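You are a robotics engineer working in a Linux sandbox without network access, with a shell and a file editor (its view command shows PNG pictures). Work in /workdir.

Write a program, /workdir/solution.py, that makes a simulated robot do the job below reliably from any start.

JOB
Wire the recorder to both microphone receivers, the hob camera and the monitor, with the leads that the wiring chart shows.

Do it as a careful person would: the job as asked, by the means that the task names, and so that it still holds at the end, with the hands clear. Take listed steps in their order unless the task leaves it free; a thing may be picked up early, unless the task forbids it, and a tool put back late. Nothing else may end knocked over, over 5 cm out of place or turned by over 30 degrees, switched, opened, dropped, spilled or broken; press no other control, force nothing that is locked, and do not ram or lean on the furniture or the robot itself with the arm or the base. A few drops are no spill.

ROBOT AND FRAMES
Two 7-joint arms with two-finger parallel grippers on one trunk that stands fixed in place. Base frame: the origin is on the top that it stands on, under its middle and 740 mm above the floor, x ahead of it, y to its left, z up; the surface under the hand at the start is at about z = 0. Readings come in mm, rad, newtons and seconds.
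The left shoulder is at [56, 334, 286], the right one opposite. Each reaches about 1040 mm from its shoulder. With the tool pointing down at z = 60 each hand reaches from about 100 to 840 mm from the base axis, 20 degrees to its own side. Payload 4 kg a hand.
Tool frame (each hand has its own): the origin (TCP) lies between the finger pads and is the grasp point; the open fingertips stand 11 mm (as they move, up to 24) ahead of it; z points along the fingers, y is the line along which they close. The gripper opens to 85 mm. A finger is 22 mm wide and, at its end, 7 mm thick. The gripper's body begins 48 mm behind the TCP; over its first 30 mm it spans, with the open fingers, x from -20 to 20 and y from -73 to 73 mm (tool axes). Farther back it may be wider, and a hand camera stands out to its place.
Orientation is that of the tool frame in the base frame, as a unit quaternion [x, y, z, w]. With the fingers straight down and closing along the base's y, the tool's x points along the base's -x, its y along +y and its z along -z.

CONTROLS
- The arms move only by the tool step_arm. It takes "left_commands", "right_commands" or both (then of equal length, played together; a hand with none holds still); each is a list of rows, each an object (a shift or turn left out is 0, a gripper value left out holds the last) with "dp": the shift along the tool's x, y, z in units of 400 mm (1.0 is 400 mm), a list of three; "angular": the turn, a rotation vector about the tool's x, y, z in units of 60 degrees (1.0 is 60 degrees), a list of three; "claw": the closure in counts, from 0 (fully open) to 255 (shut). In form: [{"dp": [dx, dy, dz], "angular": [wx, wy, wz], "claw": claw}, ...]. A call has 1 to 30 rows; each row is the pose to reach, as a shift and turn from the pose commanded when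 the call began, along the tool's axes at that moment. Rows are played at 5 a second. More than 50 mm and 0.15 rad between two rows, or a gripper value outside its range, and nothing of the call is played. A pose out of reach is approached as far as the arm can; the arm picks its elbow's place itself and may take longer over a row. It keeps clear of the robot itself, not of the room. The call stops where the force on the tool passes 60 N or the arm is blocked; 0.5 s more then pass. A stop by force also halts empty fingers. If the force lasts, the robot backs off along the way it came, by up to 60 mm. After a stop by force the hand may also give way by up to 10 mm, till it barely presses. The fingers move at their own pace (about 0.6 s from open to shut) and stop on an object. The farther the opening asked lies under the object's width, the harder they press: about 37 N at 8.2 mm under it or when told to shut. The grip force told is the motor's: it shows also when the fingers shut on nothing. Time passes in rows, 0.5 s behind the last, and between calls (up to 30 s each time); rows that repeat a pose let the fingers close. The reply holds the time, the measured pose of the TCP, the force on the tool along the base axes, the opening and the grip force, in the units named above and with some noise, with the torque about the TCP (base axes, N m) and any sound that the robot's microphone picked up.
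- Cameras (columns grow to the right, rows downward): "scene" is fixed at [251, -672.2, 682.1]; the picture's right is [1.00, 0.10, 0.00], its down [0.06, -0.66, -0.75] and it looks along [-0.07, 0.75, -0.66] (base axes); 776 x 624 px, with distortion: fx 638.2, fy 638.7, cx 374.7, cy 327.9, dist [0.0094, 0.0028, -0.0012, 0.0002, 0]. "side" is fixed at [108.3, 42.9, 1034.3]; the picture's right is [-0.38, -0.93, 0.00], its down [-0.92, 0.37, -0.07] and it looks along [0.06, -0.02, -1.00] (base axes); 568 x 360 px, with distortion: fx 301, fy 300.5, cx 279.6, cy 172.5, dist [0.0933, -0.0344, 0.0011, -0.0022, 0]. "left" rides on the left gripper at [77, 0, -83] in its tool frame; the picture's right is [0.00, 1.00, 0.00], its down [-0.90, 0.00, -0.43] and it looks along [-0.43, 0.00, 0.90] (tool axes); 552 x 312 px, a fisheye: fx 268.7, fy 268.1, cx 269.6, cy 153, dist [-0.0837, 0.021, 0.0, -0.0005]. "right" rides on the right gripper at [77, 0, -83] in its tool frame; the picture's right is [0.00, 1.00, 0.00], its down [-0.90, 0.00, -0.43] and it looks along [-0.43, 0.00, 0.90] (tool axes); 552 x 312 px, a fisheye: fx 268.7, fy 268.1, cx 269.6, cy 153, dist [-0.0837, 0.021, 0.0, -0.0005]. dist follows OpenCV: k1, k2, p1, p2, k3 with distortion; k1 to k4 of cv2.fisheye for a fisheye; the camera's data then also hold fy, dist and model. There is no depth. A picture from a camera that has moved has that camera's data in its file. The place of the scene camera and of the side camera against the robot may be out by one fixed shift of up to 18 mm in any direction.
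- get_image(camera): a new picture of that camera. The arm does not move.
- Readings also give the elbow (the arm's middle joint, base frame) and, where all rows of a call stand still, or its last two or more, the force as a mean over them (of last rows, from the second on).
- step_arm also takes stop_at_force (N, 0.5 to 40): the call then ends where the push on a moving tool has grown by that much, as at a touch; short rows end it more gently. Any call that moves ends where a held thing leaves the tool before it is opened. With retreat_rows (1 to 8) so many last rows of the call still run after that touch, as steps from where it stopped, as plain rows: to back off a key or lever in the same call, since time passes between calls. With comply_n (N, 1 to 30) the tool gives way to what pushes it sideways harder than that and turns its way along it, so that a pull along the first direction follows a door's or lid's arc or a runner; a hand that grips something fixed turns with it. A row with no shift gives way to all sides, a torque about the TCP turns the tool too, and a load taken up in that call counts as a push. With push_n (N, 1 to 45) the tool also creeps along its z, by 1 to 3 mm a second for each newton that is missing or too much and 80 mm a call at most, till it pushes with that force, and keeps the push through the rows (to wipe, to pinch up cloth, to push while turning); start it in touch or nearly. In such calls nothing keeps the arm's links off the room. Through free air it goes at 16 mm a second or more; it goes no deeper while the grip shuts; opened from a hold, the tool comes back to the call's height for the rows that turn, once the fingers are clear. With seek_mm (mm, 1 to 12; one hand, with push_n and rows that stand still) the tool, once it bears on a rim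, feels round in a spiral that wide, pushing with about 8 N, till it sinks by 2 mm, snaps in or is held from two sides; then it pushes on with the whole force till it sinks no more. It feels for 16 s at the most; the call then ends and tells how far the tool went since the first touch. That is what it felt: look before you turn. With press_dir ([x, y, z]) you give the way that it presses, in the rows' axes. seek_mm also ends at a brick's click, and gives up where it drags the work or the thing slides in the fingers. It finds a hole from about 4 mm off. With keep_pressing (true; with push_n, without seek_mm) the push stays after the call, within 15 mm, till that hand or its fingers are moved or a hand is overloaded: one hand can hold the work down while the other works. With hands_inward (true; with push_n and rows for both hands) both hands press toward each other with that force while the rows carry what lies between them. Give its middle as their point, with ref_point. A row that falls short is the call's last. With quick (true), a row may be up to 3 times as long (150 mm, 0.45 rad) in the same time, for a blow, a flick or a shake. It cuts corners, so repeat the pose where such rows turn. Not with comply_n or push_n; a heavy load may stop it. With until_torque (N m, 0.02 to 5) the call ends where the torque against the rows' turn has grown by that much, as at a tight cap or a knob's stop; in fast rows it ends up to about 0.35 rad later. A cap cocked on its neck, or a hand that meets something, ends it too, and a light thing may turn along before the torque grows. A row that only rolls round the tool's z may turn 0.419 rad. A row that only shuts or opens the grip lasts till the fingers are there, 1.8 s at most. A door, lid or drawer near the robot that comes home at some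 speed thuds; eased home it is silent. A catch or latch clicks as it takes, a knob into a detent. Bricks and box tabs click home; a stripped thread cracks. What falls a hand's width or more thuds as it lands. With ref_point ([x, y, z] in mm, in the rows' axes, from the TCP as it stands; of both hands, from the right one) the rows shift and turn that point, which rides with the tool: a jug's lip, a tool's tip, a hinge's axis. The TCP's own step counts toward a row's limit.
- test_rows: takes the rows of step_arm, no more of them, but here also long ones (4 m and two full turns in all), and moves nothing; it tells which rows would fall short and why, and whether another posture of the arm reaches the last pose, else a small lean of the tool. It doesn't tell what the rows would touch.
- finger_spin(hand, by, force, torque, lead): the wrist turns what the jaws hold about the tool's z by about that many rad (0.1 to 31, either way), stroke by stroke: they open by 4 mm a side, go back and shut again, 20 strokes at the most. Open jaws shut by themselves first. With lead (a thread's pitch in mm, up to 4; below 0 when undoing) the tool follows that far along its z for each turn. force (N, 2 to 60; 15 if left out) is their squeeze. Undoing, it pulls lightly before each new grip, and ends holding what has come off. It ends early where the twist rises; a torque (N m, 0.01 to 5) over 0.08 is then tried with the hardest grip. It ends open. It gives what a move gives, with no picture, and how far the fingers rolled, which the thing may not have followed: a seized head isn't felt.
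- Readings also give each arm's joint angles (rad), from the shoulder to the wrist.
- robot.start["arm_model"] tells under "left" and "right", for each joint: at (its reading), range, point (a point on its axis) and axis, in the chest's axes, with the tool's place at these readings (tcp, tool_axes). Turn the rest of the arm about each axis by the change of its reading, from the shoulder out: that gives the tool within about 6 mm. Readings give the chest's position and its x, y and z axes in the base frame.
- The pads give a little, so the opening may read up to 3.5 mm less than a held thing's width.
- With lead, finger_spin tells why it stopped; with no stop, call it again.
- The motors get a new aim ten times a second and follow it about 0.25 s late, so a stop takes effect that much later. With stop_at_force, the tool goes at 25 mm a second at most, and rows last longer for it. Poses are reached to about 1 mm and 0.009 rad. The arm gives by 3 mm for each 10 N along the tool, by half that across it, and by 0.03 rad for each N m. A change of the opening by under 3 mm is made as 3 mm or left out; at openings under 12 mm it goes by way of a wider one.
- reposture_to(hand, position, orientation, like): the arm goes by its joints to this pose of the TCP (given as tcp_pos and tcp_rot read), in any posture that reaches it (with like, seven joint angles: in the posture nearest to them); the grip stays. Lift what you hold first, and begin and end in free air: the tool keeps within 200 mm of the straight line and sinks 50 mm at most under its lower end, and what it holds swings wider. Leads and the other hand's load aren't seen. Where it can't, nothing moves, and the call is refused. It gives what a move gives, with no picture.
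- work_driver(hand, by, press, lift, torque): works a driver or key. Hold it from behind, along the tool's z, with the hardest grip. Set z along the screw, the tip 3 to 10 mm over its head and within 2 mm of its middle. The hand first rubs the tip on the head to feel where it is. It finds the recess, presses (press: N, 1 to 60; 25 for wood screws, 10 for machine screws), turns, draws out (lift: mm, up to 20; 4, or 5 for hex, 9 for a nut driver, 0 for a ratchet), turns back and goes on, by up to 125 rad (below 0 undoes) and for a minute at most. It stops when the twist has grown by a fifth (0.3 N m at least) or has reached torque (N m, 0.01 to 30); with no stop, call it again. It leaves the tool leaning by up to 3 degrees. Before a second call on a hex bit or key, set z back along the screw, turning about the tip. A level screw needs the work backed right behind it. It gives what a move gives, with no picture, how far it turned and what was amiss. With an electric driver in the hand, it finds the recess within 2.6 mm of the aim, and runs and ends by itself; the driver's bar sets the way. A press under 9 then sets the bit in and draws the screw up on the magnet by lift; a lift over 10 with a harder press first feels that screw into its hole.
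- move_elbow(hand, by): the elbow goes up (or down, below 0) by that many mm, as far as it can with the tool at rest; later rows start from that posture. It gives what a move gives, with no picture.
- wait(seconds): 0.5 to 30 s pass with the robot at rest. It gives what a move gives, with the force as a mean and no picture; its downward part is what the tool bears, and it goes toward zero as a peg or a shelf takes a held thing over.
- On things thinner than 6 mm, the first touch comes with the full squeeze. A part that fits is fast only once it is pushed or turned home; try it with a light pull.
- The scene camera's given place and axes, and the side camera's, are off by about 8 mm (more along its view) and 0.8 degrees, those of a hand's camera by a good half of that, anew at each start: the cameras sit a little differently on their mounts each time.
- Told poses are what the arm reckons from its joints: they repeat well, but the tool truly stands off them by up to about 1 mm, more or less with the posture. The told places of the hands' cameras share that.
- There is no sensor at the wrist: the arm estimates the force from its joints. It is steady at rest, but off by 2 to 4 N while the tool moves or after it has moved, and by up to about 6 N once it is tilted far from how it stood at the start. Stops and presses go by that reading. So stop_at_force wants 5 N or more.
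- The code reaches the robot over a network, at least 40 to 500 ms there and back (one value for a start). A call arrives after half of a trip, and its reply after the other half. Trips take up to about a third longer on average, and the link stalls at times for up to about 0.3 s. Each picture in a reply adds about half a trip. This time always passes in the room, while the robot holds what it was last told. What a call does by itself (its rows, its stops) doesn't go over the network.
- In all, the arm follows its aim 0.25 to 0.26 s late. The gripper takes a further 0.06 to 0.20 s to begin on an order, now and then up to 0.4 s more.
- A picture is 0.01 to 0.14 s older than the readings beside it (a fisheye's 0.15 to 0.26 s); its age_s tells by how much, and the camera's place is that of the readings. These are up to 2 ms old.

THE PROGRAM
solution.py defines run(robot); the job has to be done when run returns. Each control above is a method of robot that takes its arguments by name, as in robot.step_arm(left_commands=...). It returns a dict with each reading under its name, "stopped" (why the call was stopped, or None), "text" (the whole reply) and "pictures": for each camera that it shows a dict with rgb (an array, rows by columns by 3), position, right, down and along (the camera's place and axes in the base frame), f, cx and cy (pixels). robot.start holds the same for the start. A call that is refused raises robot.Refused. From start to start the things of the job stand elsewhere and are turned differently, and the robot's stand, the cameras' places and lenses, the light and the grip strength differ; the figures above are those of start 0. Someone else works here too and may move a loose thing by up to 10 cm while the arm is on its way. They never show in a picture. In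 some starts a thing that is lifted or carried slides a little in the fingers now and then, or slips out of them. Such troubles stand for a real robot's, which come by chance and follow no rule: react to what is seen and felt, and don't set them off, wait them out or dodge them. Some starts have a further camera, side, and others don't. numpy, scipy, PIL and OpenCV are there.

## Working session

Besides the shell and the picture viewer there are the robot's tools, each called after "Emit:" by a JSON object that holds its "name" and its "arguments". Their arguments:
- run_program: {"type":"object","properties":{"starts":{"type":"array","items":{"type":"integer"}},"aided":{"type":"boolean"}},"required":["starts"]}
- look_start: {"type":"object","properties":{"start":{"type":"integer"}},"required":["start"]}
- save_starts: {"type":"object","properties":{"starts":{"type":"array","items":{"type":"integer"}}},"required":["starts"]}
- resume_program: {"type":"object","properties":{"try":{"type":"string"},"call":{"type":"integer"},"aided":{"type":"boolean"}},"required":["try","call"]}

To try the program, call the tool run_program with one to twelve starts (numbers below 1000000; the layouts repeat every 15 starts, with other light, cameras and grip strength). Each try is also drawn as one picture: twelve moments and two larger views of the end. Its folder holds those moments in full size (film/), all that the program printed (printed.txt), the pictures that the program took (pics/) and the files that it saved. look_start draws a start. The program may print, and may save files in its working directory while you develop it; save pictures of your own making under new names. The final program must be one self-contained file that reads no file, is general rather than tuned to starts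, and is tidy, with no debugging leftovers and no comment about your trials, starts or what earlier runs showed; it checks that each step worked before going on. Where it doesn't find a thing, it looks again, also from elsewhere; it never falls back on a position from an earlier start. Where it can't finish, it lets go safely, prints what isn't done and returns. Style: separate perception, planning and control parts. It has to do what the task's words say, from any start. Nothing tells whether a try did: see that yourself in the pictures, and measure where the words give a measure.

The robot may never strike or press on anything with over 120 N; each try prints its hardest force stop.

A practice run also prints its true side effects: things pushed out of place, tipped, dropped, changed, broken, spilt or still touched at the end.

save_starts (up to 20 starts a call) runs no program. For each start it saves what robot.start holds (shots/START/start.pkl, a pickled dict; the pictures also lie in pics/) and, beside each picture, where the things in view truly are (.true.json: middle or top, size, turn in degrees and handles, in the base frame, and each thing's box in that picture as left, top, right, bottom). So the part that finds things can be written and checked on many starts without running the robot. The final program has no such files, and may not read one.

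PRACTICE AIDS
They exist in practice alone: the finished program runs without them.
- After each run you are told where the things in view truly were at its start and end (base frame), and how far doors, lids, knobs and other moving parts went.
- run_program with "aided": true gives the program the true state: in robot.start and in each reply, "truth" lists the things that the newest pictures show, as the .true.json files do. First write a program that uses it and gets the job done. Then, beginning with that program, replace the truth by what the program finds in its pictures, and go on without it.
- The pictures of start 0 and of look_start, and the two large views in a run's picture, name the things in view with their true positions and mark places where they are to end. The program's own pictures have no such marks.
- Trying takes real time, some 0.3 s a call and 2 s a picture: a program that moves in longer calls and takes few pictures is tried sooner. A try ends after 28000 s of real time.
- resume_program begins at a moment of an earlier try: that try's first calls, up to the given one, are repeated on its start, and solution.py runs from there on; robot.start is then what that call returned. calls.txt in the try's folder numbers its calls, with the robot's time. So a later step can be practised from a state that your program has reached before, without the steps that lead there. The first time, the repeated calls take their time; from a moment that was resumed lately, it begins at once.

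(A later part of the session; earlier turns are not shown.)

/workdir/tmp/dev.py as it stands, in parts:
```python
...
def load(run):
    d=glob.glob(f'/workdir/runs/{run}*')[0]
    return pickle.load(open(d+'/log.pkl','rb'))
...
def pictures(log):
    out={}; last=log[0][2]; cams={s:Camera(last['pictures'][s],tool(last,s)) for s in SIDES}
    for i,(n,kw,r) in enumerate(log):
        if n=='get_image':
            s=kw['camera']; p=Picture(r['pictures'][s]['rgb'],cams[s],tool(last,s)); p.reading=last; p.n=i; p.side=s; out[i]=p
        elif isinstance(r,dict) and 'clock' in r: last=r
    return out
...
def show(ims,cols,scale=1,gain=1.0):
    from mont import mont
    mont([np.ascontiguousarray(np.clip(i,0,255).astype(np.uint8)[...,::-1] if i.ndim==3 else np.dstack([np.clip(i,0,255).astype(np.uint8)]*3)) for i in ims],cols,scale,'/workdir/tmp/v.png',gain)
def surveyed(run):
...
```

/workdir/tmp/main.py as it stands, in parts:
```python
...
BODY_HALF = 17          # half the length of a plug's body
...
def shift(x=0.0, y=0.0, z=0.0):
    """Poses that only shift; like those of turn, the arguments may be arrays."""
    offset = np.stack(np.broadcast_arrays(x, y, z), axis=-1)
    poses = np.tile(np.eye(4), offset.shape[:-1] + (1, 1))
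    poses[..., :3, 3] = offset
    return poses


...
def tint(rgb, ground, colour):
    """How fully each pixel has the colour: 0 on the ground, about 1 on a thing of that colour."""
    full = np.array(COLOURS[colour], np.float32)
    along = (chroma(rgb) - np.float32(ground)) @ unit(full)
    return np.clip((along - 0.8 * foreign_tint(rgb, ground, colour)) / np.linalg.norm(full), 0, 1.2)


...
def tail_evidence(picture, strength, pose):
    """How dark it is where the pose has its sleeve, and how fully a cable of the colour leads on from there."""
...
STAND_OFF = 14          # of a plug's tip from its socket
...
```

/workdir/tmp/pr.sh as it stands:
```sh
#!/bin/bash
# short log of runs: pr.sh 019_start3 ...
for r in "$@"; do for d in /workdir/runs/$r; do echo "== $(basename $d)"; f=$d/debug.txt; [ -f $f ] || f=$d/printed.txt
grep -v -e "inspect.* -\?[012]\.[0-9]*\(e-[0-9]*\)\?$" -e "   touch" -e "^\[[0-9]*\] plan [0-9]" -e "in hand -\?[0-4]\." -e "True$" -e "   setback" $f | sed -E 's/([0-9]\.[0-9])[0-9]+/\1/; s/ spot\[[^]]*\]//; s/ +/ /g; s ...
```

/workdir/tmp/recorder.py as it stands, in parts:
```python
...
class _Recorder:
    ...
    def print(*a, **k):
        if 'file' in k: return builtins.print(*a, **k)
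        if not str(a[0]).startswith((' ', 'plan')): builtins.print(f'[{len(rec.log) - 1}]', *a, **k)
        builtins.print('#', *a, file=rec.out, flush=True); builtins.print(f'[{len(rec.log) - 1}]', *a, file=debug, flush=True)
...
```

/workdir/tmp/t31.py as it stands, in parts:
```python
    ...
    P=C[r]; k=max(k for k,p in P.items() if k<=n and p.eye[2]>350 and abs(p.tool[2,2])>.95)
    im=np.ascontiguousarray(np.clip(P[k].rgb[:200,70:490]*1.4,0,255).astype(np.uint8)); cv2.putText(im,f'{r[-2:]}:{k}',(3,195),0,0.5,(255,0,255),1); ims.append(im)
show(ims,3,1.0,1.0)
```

View /workdir/tmp/v.png

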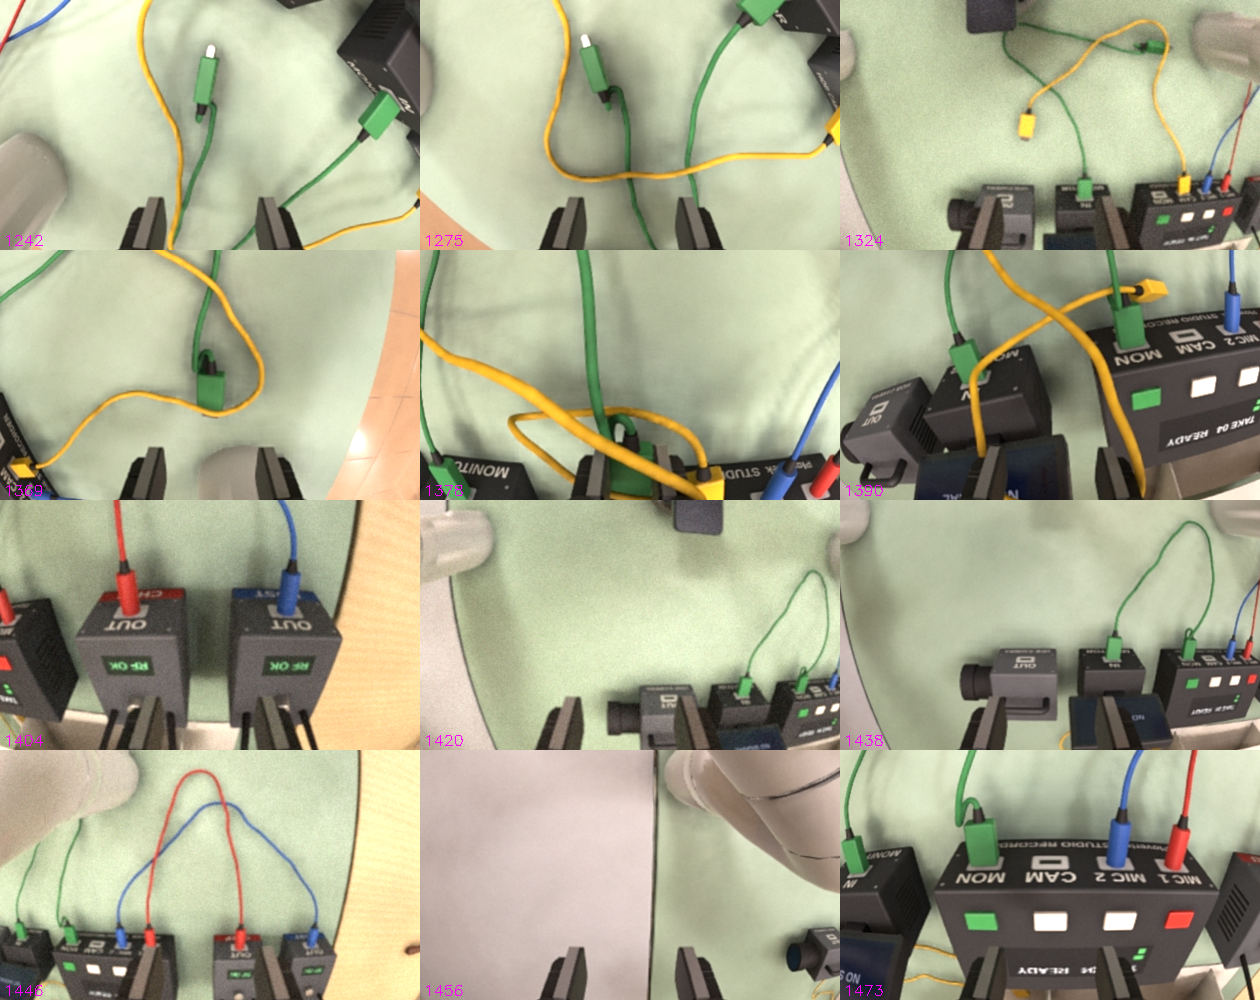

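```bash
cd /workdir/tmp && ./pr.sh 025_start69 025_start66 025_start64 025_start58 025_start63 025_start70 025_start59 025_start57 025_start67 | grep -v -e "height [-01]" -e "width" | cut -c1-140
```

```text
== 025_start69
[73] -> 3.2 r blue body plug[277 184] h-121 hand-136 tilt0 open35 -> HOST h0
[114] -> 1.0 r blue body plug[242 283] h-88 hand-88 tilt5 open28 -> MIC 2 h0
[141] -> 0.9 r red body plug[133 85] h-52 hand-52 tilt5 open28 -> CHEF h0
[169] -> 6.6 r red cable plug[107 24] h-71 hand-67 tilt0 open20 -> [148 135] h-67
[192] -> 0.5 r red body plug[169 36] h-76 hand-76 tilt10 open28 -> MIC 1 h0
[224] -> 10.9 r yellow ENDS plug[ 309 -157] h86 hand-12 tilt12 open55 -> [142 -89] h-12
[253] -> 1.1 l yellow body plug[ 160 -102] h88 hand88 tilt5 open34 -> CAMERA h0
[281] -> 3.4 l yellow body plug[ 221 -209] h55 hand55 tilt5 open29 -> CAM h0
[308] -> 8.2 l green cable plug[223 -24] h104 hand80 tilt0 open20 -> [ 116 -157] h80
[346] -> 13.4 l green cable plug[ 103 -111] h121 hand-100 tilt22 open20 -> [ 67 -246] h-100
[380] -> 3.0 l green body plug[ 97 -107] h92 hand92 tilt5 open34 -> MONITOR h0
[409] -> 0.7 l green body plug[121 -60] h141 hand141 tilt10 open34 -> MON h0
[431] inspect CAMERA 4.0
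[435] inspect CAM 3.0
[449] inspect CAMERA 3.0
[476] POP
[479] inspect CAMERA None
[483] inspect CAM 3.0
[499] inspect CAMERA None
[505] The yellow lead: the left hand did not arrive (stopped in row 1 (left hand): the force on the tool changed by as much as was asked; th
[524] -> 0.3 l yellow body plug[ 276 -315] h-21 hand-21 tilt5 open34 -> CAMERA h0
[541] No look with the left hand: reposture_to was refused: it found no way there; nothing moved.
[569] All four leads are plugged in at both ends.
== 025_start66
[90] -> 10.3 r blue pin plug[287 396] h-108 hand-123 tilt-30 open26 -> [220 459] h-88
[120] -> 6.4 l blue pin plug[218 492] h-104 hand-104 tilt30 open19 -> [173 508] h-104
[145] -> 0.9 l blue body plug[181 529] h-121 hand-121 tilt15 open28 -> HOST h0
[174] -> 3.5 l blue body plug[232 588] h-68 hand-68 tilt0 open28 -> MIC 2 h0
[213] -> 7.6 l red body plug[ 67 446] h-94 hand-94 tilt30 open28 -> CHEF h0
[245] -> 9.4 l red pin plug[118 440] h-112 hand-112 tilt40 open19 -> [178 617] h-92
[271] -> 2.9 l red body plug[ 90 614] h-145 hand-145 tilt5 open28 -> MIC 1 h0
[309] -> 10.2 r yellow ENDS plug[290 272] h111 hand13 tilt12 open55 -> [200 138] h-7
[336] -> 1.6 l yellow body plug[220 153] h155 hand-25 tilt-15 open34 -> CAMERA h-180
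[346] in hand 7.5
[373] -> 1.3 r yellow body plug[243 210] h116 hand-64 tilt-5 open34 -> CAM h-180
[413] -> 1.7 l green body plug[168 193] h101 hand101 tilt15 open34 -> MONITOR h0
[447] -> 0.7 r green body plug[120 183] h99 hand99 tilt10 open34 -> MON h0
[489] All four leads are plugged in at both ends.
== 025_start64
[73] -> 3.8 l yellow body plug[263 17] h124 hand139 tilt0 open41 -> CAMERA h0
[107] -> 1.4 r blue body plug[256 123] h-125 hand-125 tilt0 open28 -> HOST h0
[136] -> 1.6 r blue body plug[220 272] h-60 hand-60 tilt0 open28 -> MIC 2 h0
[164] -> 6.8 r red body plug[130 2] h-78 hand-108 tilt30 open45 -> [193 31] h-58
[186] -> 0.9 r red body plug[201 24] h-59 hand-59 tilt10 open28 -> CHEF h0
[214] -> 8.0 r red cable plug[83 -7] h-77 hand-80 tilt0 open20 -> [177 185] h-80
[238] -> 1.0 r red body plug[176 47] h-76 hand-76 tilt10 open28 -> MIC 1 h0
[265] -> 1.3 r yellow body plug[193 -47] h81 hand81 tilt5 open34 -> CAM h0
[299] -> 3.2 l green body plug[ 125 -166] h108 hand108 tilt0 open34 -> MON h0
[335] -> 0.2 l green body plug[ 276 -156] h16 hand16 tilt10 open34 -> MONITOR h0
[368] All four leads are plugged in at both ends.
== 025_start58
[70] -> 1.3 r blue body plug[255 108] h-86 hand-86 tilt5 open28 -> HOST h-0
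[84] The blue lead: the right hand did not arrive (17 mm short).
[137] -> 0.5 r blue body plug[204 104] h-83 hand-83 tilt10 open28 -> MIC 2 h-0
[167] -> 0.9 r red body plug[121 126] h-104 hand-104 tilt5 open28 -> CHEF h-0
[197] -> 1.3 r red body plug[ 76 137] h-106 hand-106 tilt0 open28 -> MIC 1 h-0
[223] -> 8.7 r yellow body plug[262 -35] h106 hand-29 tilt0 open63 -> [257 2] h-134
[246] -> 4.6 r yellow body plug[261 24] h74 hand59 tilt15 open41 -> CAM h-0
[273] -> 7.0 r yellow body plug[185 8] h103 hand73 tilt5 open52 -> [179 69] h83
[301] -> 1.7 l yellow body plug[180 60] h90 hand90 tilt5 open34 -> CAMERA h-0
[327] -> 7.5 l green ENDS plug[141 -36] h98 hand16 tilt-12 open55 -> [197 13] h16
[350] -> 0.8 l green body plug[176 7] h101 hand101 tilt10 open34 -> MONITOR h-0
[379] -> 0.7 l green body plug[116 -38] h95 hand95 tilt10 open34 -> MON h-0
[413] All four leads are plugged in at both ends.
== 025_start63
[70] -> 9.6 r blue body plug[254 96] h-93 hand-93 tilt15 open28 -> MIC 2 h0
[96] -> 7.8 r blue cable plug[312 78] h-81 hand-22 tilt0 open29 -> [189 215] h-22
[137] -> 6.2 r blue cable plug[315 176] h-18 hand-18 tilt0 open20 -> [207 206] h-18
[146] The blue lead: the fingers hold 6.5 mm instead of 4.6 mm.
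[176] -> 6.4 r blue cable plug[314 175] h-22 hand-18 tilt0 open20 -> [193 212] h-18
[210] -> 0.9 r blue body plug[266 208] h-17 hand-17 tilt5 open28 -> HOST h0
[240] -> 2.9 r red body plug[55 96] h-115 hand-115 tilt10 open28 -> MIC 1 h0
[268] -> 7.0 r red cable plug[238 79] h-68 hand-60 tilt-10 open20 -> [182 237] h-60
[290] -> 0.2 r red body plug[261 202] h-21 hand-21 tilt10 open28 -> CHEF h0
[327] -> 1.2 l yellow body plug[ 255 -130] h111 hand111 tilt0 open34 -> CAMERA h0
[355] -> 1.2 l yellow body plug[ 220 -225] h58 hand58 tilt0 open34 -> CAM h0
[383] -> 0.8 l green body plug[156 -16] h62 hand62 tilt10 open34 -> MONITOR h0
[410] -> 7.2 l green body plug[113 4] h63 hand48 tilt-30 open41 -> [181 5] h63
[432] -> 0.5 l green body plug[181 5] h64 hand64 tilt10 open34 -> MON h0
[466] All four leads are plugged in at both ends.
== 025_start70
[73] -> 7.5 l blue body plug[279 81] h-118 hand-148 tilt-20 open45 -> [260 21] h-18
[100] -> 2.1 r blue body plug[262 17] h-65 hand-65 tilt30 open28 -> MIC 2 h0
[127] -> 6.8 r blue cable plug[286 72] h-56 hand-37 tilt0 open29 -> [205 170] h-37
[147] -> 1.1 r blue body plug[257 147] h-19 hand-19 tilt0 open28 -> HOST h0
[185] -> 0.8 r red body plug[165 171] h-114 hand-114 tilt5 open28 -> CHEF h0
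[217] -> 11.5 l red pin plug[136 198] h-104 hand-74 tilt-20 open35 -> [170 122] h-104
[245] -> 0.7 r red body plug[180 154] h-88 hand-88 tilt5 open28 -> MIC 1 h0
[281] -> 3.8 l yellow body plug[282 -84] h78 hand63 tilt5 open41 -> CAMERA h0
[309] -> 0.4 l yellow body plug[237 -79] h70 hand70 tilt10 open34 -> CAM h0
[354] -> 3.0 l green body plug[ 99 -17] h115 hand115 tilt15 open29 -> MONITOR h0
[383] -> 0.8 l green body plug[ 79 -61] h115 hand115 tilt10 open34 -> MON h0
[418] All four leads are plugged in at both ends.
== 025_start59
[68] -> 10.3 l blue body plug[249 -16] h-110 hand70 tilt-5 open28 -> MIC 2 h-180
[102] -> 15.4 r blue cable plug[293 -32] h-104 hand-86 tilt-22 open29 -> [132 161] h-86
[124] -> 6.5 r blue pin plug[217 26] h-67 hand-67 tilt5 open19 -> [230 -61] h-67
[146] -> 1.7 r blue body plug[225 -35] h-75 hand-75 tilt5 open28 -> HOST h0
[175] -> 0.7 r red body plug[185 111] h-71 hand-71 tilt10 open28 -> CHEF h0
[204] -> 0.7 r red body plug[146 113] h-84 hand-84 tilt5 open28 -> MIC 1 h0
[236] -> 9.5 l yellow body plug[ 243 -123] h81 hand81 tilt10 open34 -> CAM h0
[282] -> 6.4 l yellow cable plug[ 328 -114] h13 hand19 tilt0 open20 -> [ 203 -128] h19
[304] -> 1.1 l yellow body plug[ 294 -121] h6 hand6 tilt5 open34 -> CAMERA h0
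[332] -> 1.2 l green body plug[149 -34] h68 hand68 tilt5 open34 -> MONITOR h0
[360] -> 7.6 l green cable plug[99 -4] h67 hand76 tilt10 open20 -> [152 -65] h76
[384] -> 0.5 l green body plug[166 -1] h78 hand78 tilt10 open34 -> MON h0
[418] All four leads are plugged in at both ends.
== 025_start57
[74] -> 3.1 r blue body plug[262 89] h-118 hand-118 tilt0 open28 -> HOST h0
[103] -> 2.3 r blue body plug[215 255] h-55 hand-70 tilt0 open35 -> MIC 2 h0
[130] -> 4.0 r red body plug[250 -6] h-52 hand-52 tilt5 open28 -> CHEF h0
[157] -> 0.6 r red body plug[212 -33] h-51 hand-51 tilt10 open28 -> MIC 1 h0
[191] -> 8.8 l yellow ENDS plug[ 299 -106] h110 hand12 tilt6 open55 -> [ 204 -179] h-8
[213] -> 7.0 l yellow body plug[ 222 -179] h112 hand142 tilt5 open52 -> CAMERA h0
[223] in hand 7.0
[252] -> 7.6 l yellow ENDS plug[ 259 -269] h56 hand-42 tilt12 open55 -> [ 228 -193] h-42
[283] -> 0.9 l yellow body plug[ 243 -207] h59 hand59 tilt5 open34 -> CAM h0
[312] -> 4.8 l green body plug[ 95 -104] h102 hand102 tilt5 open34 -> MON h0
[340] -> 0.9 l green body plug[194 18] h87 hand87 tilt10 open34 -> MONITOR h0
[373] All four leads are plugged in at both ends.
== 025_start67
[70] -> 10.6 l yellow body plug[254 4] h105 hand105 tilt0 open34 -> CAM h0
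[97] -> 8.8 l yellow cable plug[303 13] h95 hand30 tilt0 open29 -> [ 175 -201] h30
[125] -> 1.2 r blue body plug[260 141] h-107 hand-107 tilt5 open28 -> HOST h0
[167] -> 2.6 r blue body plug[215 272] h-52 hand-67 tilt0 open35 -> MIC 2 h0
[194] -> 1.4 r red body plug[174 21] h-67 hand-67 tilt10 open28 -> CHEF h0
[223] -> 6.9 r red cable plug[129 5] h-68 hand-68 tilt0 open20 -> [136 146] h-68
[245] -> 1.0 r red body plug[179 50] h-59 hand-59 tilt10 open28 -> MIC 1 h0
[278] -> 0.9 l yellow body plug[ 292 -166] h-1 hand-1 tilt5 open34 -> CAMERA h0
[307] -> 0.5 l green body plug[ 175 -134] h99 hand99 tilt10 open34 -> MONITOR h0
[338] -> 1.4 l green body plug[ 60 -139] h115 hand115 tilt0 open34 -> MON h0
[372] All four leads are plugged in at both ends.
```

```bash
cd /workdir/tmp && grep -E "inspect|POP|setback" ../runs/025_start69/debug.txt | tail -42 | cut -c1-60 | tr '\n' ';' | sed -E 's/ +/ /g'; echo; cat > t38.py <<'EOF'
# t38.py run:n ... : full pictures nearest to n
from dev import *
ims=[];C={}
for a in sys.argv[1:]:
    r,n=a.split(':'); n=int(n)
    if r not in C: C[r]=pictures(load(r))
    P=C[r]; k=min(P,key=lambda k:abs(k-n))
    im=np.ascontiguousarray(np.clip(P[k].rgb[:280,60:480]*1.3,0,255).astype(np.uint8)); cv2.putText(im,f'{r[-2:]}:{k}',(3,275),0,0.5,(255,0,255),1); ims.append(im)
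show(ims,3,1.0,1.0)
EOF
python t38.py 025_start69:{298,308,330,346,365,380,400,409,418,431,435,560} 025_start66:{200,232,470}
```

```text
[91] inspect HOST -0.5;[131] inspect MIC 2 0.5;[158] inspect CHEF -1.0;[209] inspect MIC 1 -0.0;[270] inspect CAMERA 1.5;[298] inspect CAM 1.0;[397] inspect MONITOR 1.5;[427] inspect MON 1.0;[431] inspect CAMERA 4.0;[431] inspect MONITOR 1.5;[435] inspect MON 0.5;[435] inspect CAM 3.0;[435] inspect MIC 2 1.0;[435] inspect MIC 1 0.5;[441] inspect CHEF -0.0;[441] inspect HOST -0.0;[449] inspect CAMERA 3.0;[455] inspect CAM 2.5;[470] setback the left hand did not arrive (stopped in ro;[476] POP;[479] inspect CAMERA None;[479] inspect MONITOR 1.5;[483] inspect MON 0.5;[483] inspect CAM 3.0;[483] inspect MIC 2 1.0;[483] inspect MIC 1 0.5;[489] inspect CHEF -0.0;[489] inspect HOST 0.5;[499] inspect CAMERA None;[505] inspect CAM 2.0;[552] inspect CAMERA 1.0;[555] inspect CAMERA 1.5;[555] inspect MONITOR 1.0;[559] inspect MON -0.0;[559] inspect CAM 2.5;[559] inspect MIC 2 0.5;[559] inspect MIC 1 -0.0;[563] inspect CHEF -1.0;[563] inspect HOST -1.0;
```

View /workdir/tmp/v.png

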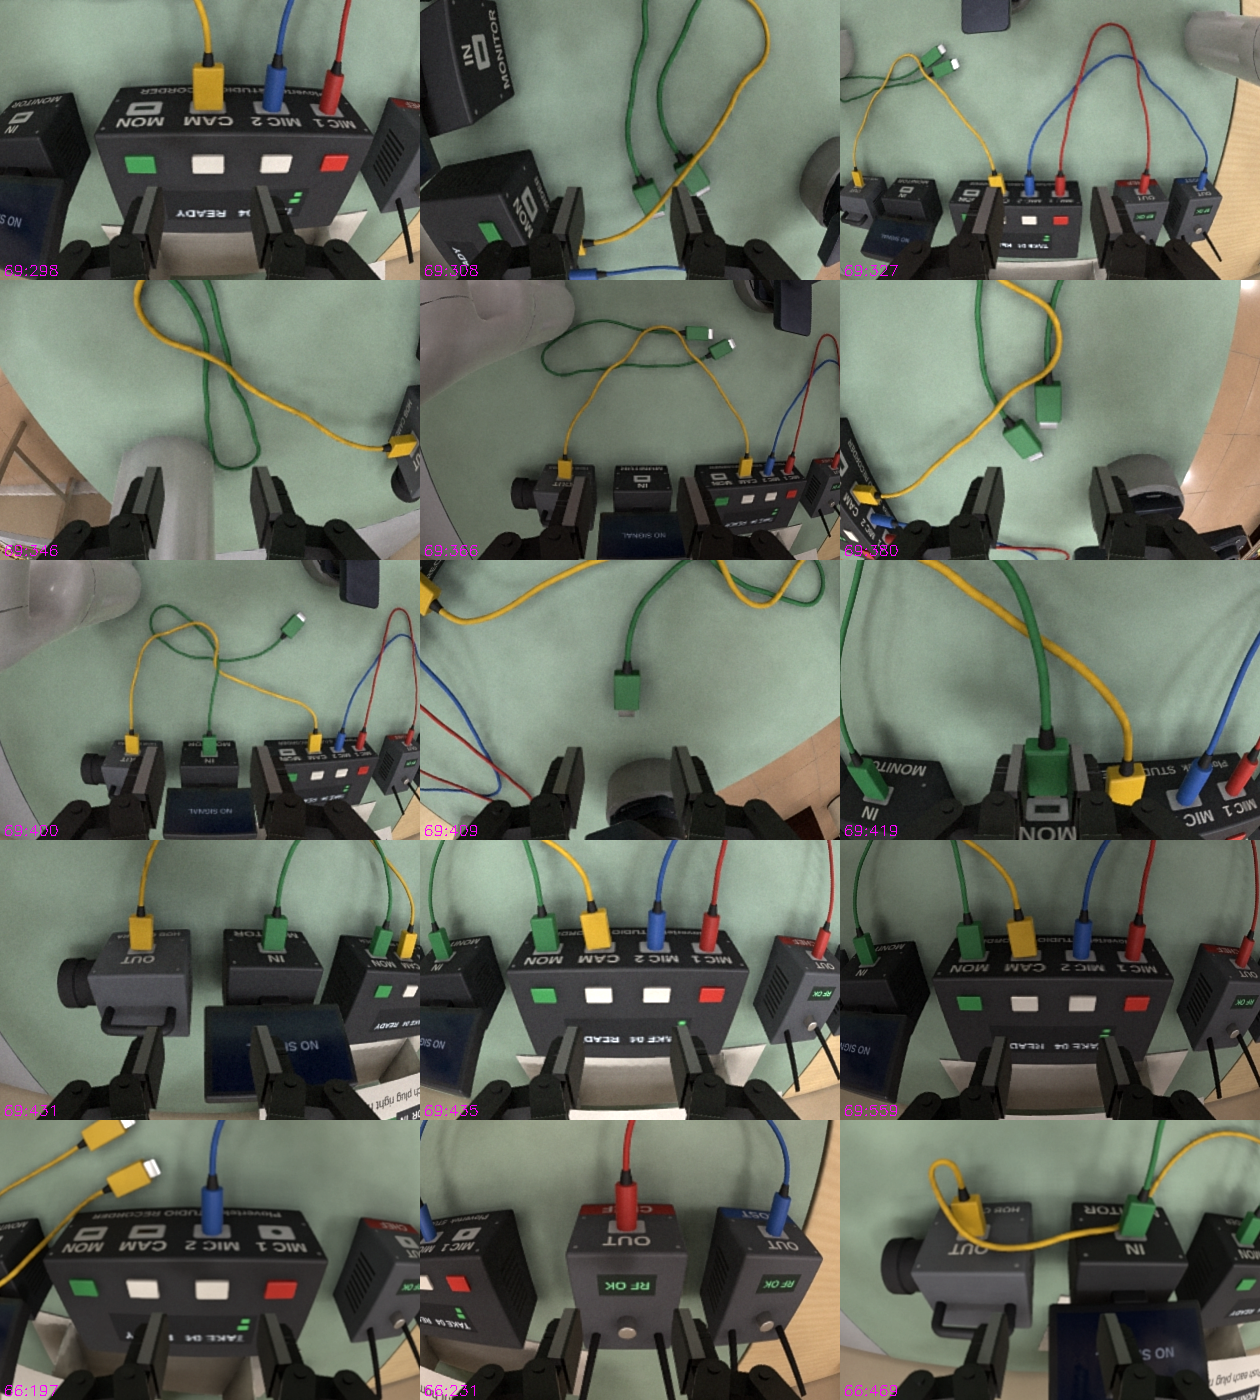

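```bash
cd /workdir/tmp && sed -n '/^70 /,/^137 /p' ../runs/025_start58/trace.txt | grep -vE "wait|repost" | cut -c1-230 | head -34; cat > t39.py <<'EOF'
# tail evidence in hand, and of sure plugs on the table
import sys; A=sys.argv[1:]
from dev import *
import re
COL={n:c for c,ns in ROWS.items() for n in ns}
for run in A:
    P,N=surveyed(run); P={p.n:p for p in P}; d=glob.glob(f'/workdir/runs/{run}*')[0]; out=[]; last=None
    for l in open(d+'/debug.txt'):
        m=re.search(r'  -> .* -> (MIC 1|MIC 2|CAM|MON|CHEF|HOST|CAMERA|MONITOR) h',l)
        if m: last=m[1]
        m=re.match(r'\[(\d+)\]\s+in hand (\S+)',l)
        if m and m[2]!='None':
            p=P[int(m[1])]; s=N[last]; c=COL[last]
            pose=s.pose@shift(-BODY_HALF-s.shape.tip_length-STAND_OFF+float(m[2]))
            dk,cb=tail_evidence(p,tint(p.rgb,p.camera.ground,c),pose)
            out.append(f'{m[1]}{c[0]} {dk:.2f} {cb:.2f}')
    print(run[4:],' | '.join(out))
EOF
(python t39.py 025_start{71,69,66,64,58} > o1.txt & python t39.py 025_start{63,70,59,57,67} 024_start49 > o2.txt; wait); cat o1.txt o2.txt
```

```text
70 get_im r        
#   -> 1.3 r blue body plug[255. 108.] h-86 spot[255. 112.] hand-86 tilt5 open28 -> HOST h-0
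71 step_a r 128.8 cpu1.0  [255.0, 119.7, 121.3] [1.5, 0.0, 0.8] 27.2  
72 test_r r       {'every row is in reach': ''} every row is in reach
73 step_a r 130.9   [254.6, 113.4, 40.8] [0.4, -0.3, 0.4] 27.2  
74 step_a r 132.9  {'stop_at_force': 6} [254.4, 114.1, 24.9] [-1.7, -0.3, 2.0] 27.2 {'stopped in row 6 (right hand)': 'the force on the tool changed by as much as was asked; the commanded pose now lies on the '} 
#    height 1.0
75 step_a r 133.9   [255.1, 113.5, 25.6] [-1.4, 1.4, 1.6] 27.2  
76 step_a r 135.4   [255.0, 113.5, 25.5] [-1.3, 1.3, 1.6] 14.8  
#    width 14.8
77 step_a r 149.0  {'stop_at_force': 11} [253.0, 345.6, 62.1] [1.9, 0.4, 0.0] 14.8  
79 get_im r        
#    in hand 0.0
80 step_a r 153.0  {'stop_at_force': 7} [279.9, 345.6, 60.8] [-0.4, 0.1, 0.2] 14.8 {'stopped in row 10 (right hand)': 'the force on the tool changed by as much as was asked; the commanded pose now lies on the '} 
#    touch [-17.4  -0.1  -0.2]
81 step_a r 156.5  {'stop_at_force': 30} [307.1, 345.6, 59.1] [-27.1, -10.1, 5.8] 14.8 {'heard': 'snap'} 
#    push [ 9.8 -0.1 -1.9] True
82 step_a r 158.2   [307.1, 345.6, 59.2] [0.3, -1.2, 2.5] 26.4  
83 step_a r 159.7   [318.3, 348.9, 142.9] [2.4, 1.4, 10.6] 26.8  
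84 step_a r 160.7   [287.7, 341.8, 108.8] [0.3, 1.4, 1.2] 26.4  
# The blue lead: the right hand did not arrive (17 mm short).
88 get_im r        
92 get_im r        
102 get_im l        
106 get_im l        
110 get_im l        
113 get_im l        
121 get_im l        
128 get_im r        
132 get_im r        
# plan 0.9 r blue body plug[203. 105.] h-83 spot[203. 109.] hand-83 tilt10 open28 -> MIC 2 h-0
137 get_im r        
start71 98b 0.83 0.90 | 172b 0.67 0.93 | 231r 0.79 0.93 | 296r 0.66 0.89 | 338y 0.79 0.92 | 398y 0.56 0.88 | 486g 0.72 0.86 | 530g -0.47 0.02 | 579g 0.59 0.32 | 740g 0.64 0.61 | 787g 0.64 0.61 | 905g 1.00 0.00 | 1378g 0.63 0.08
start69 83b 0.72 0.91 | 123b 0.75 0.97 | 150r 0.76 0.94 | 201r 0.84 0.99 | 262y 0.74 0.89 | 290y 0.64 0.83 | 389g 0.73 0.92 | 419g 0.71 0.89 | 534y 0.71 0.86
start66 154b 0.85 0.95 | 183b 0.69 0.92 | 222r 0.89 1.01 | 281r 0.76 0.95 | 346y 0.66 0.57 | 382y 0.70 0.57 | 422g 0.80 0.95 | 456g 0.77 0.88
start64 83y 0.78 1.09 | 117b 0.74 0.91 | 145b 0.77 0.91 | 195r 0.79 0.91 | 247r 0.83 0.97 | 274y 0.72 0.97 | 308g 0.60 0.88 | 344g 0.80 0.85
start58 79b 0.76 0.82 | 146b 0.82 0.89 | 176r 0.73 0.90 | 206r 0.67 0.88 | 255y 0.69 0.94 | 310y 0.76 1.05 | 359g 0.78 0.90 | 388g 0.72 0.88
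start63 79b 0.82 0.90 | 219b 0.70 0.85 | 249r 0.75 0.91 | 299r 0.77 0.92 | 336y 0.71 1.00 | 364y 0.53 0.84 | 392g 0.77 0.85 | 441g 0.67 0.82
start70 109b 0.78 0.90 | 156b 0.72 0.88 | 194r 0.81 0.88 | 254r 0.81 0.86 | 290y 0.76 0.96 | 318y 0.72 0.90 | 363g 0.81 0.87 | 392g 0.73 0.86
start59 77b 0.72 0.67 | 155b 0.70 0.83 | 184r 0.79 0.90 | 213r 0.65 0.94 | 245y 0.69 0.93 | 313y 0.74 1.02 | 341g 0.69 0.82 | 393g 0.73 0.87
start57 83b 0.67 0.87 | 112b 0.70 0.90 | 139r 0.74 0.93 | 166r 0.79 0.94 | 223y 0.79 1.00 | 292y 0.64 0.91 | 321g 0.64 0.88 | 349g 0.78 0.90
start67 79y 0.62 0.92 | 134b 0.70 0.84 | 176b 0.63 0.86 | 203r 0.70 0.92 | 254r 0.72 0.91 | 287y 0.72 1.01 | 316g 0.70 0.85 | 347g 0.70 0.93
start49 105b 0.69 0.86 | 134b 0.67 0.93 | 186r 0.66 0.92 | 238r 0.76 0.94 | 272y 0.75 0.87 | 300y 0.65 0.84 | 395g 0.67 0.93 | 562g -0.38 0.01
```

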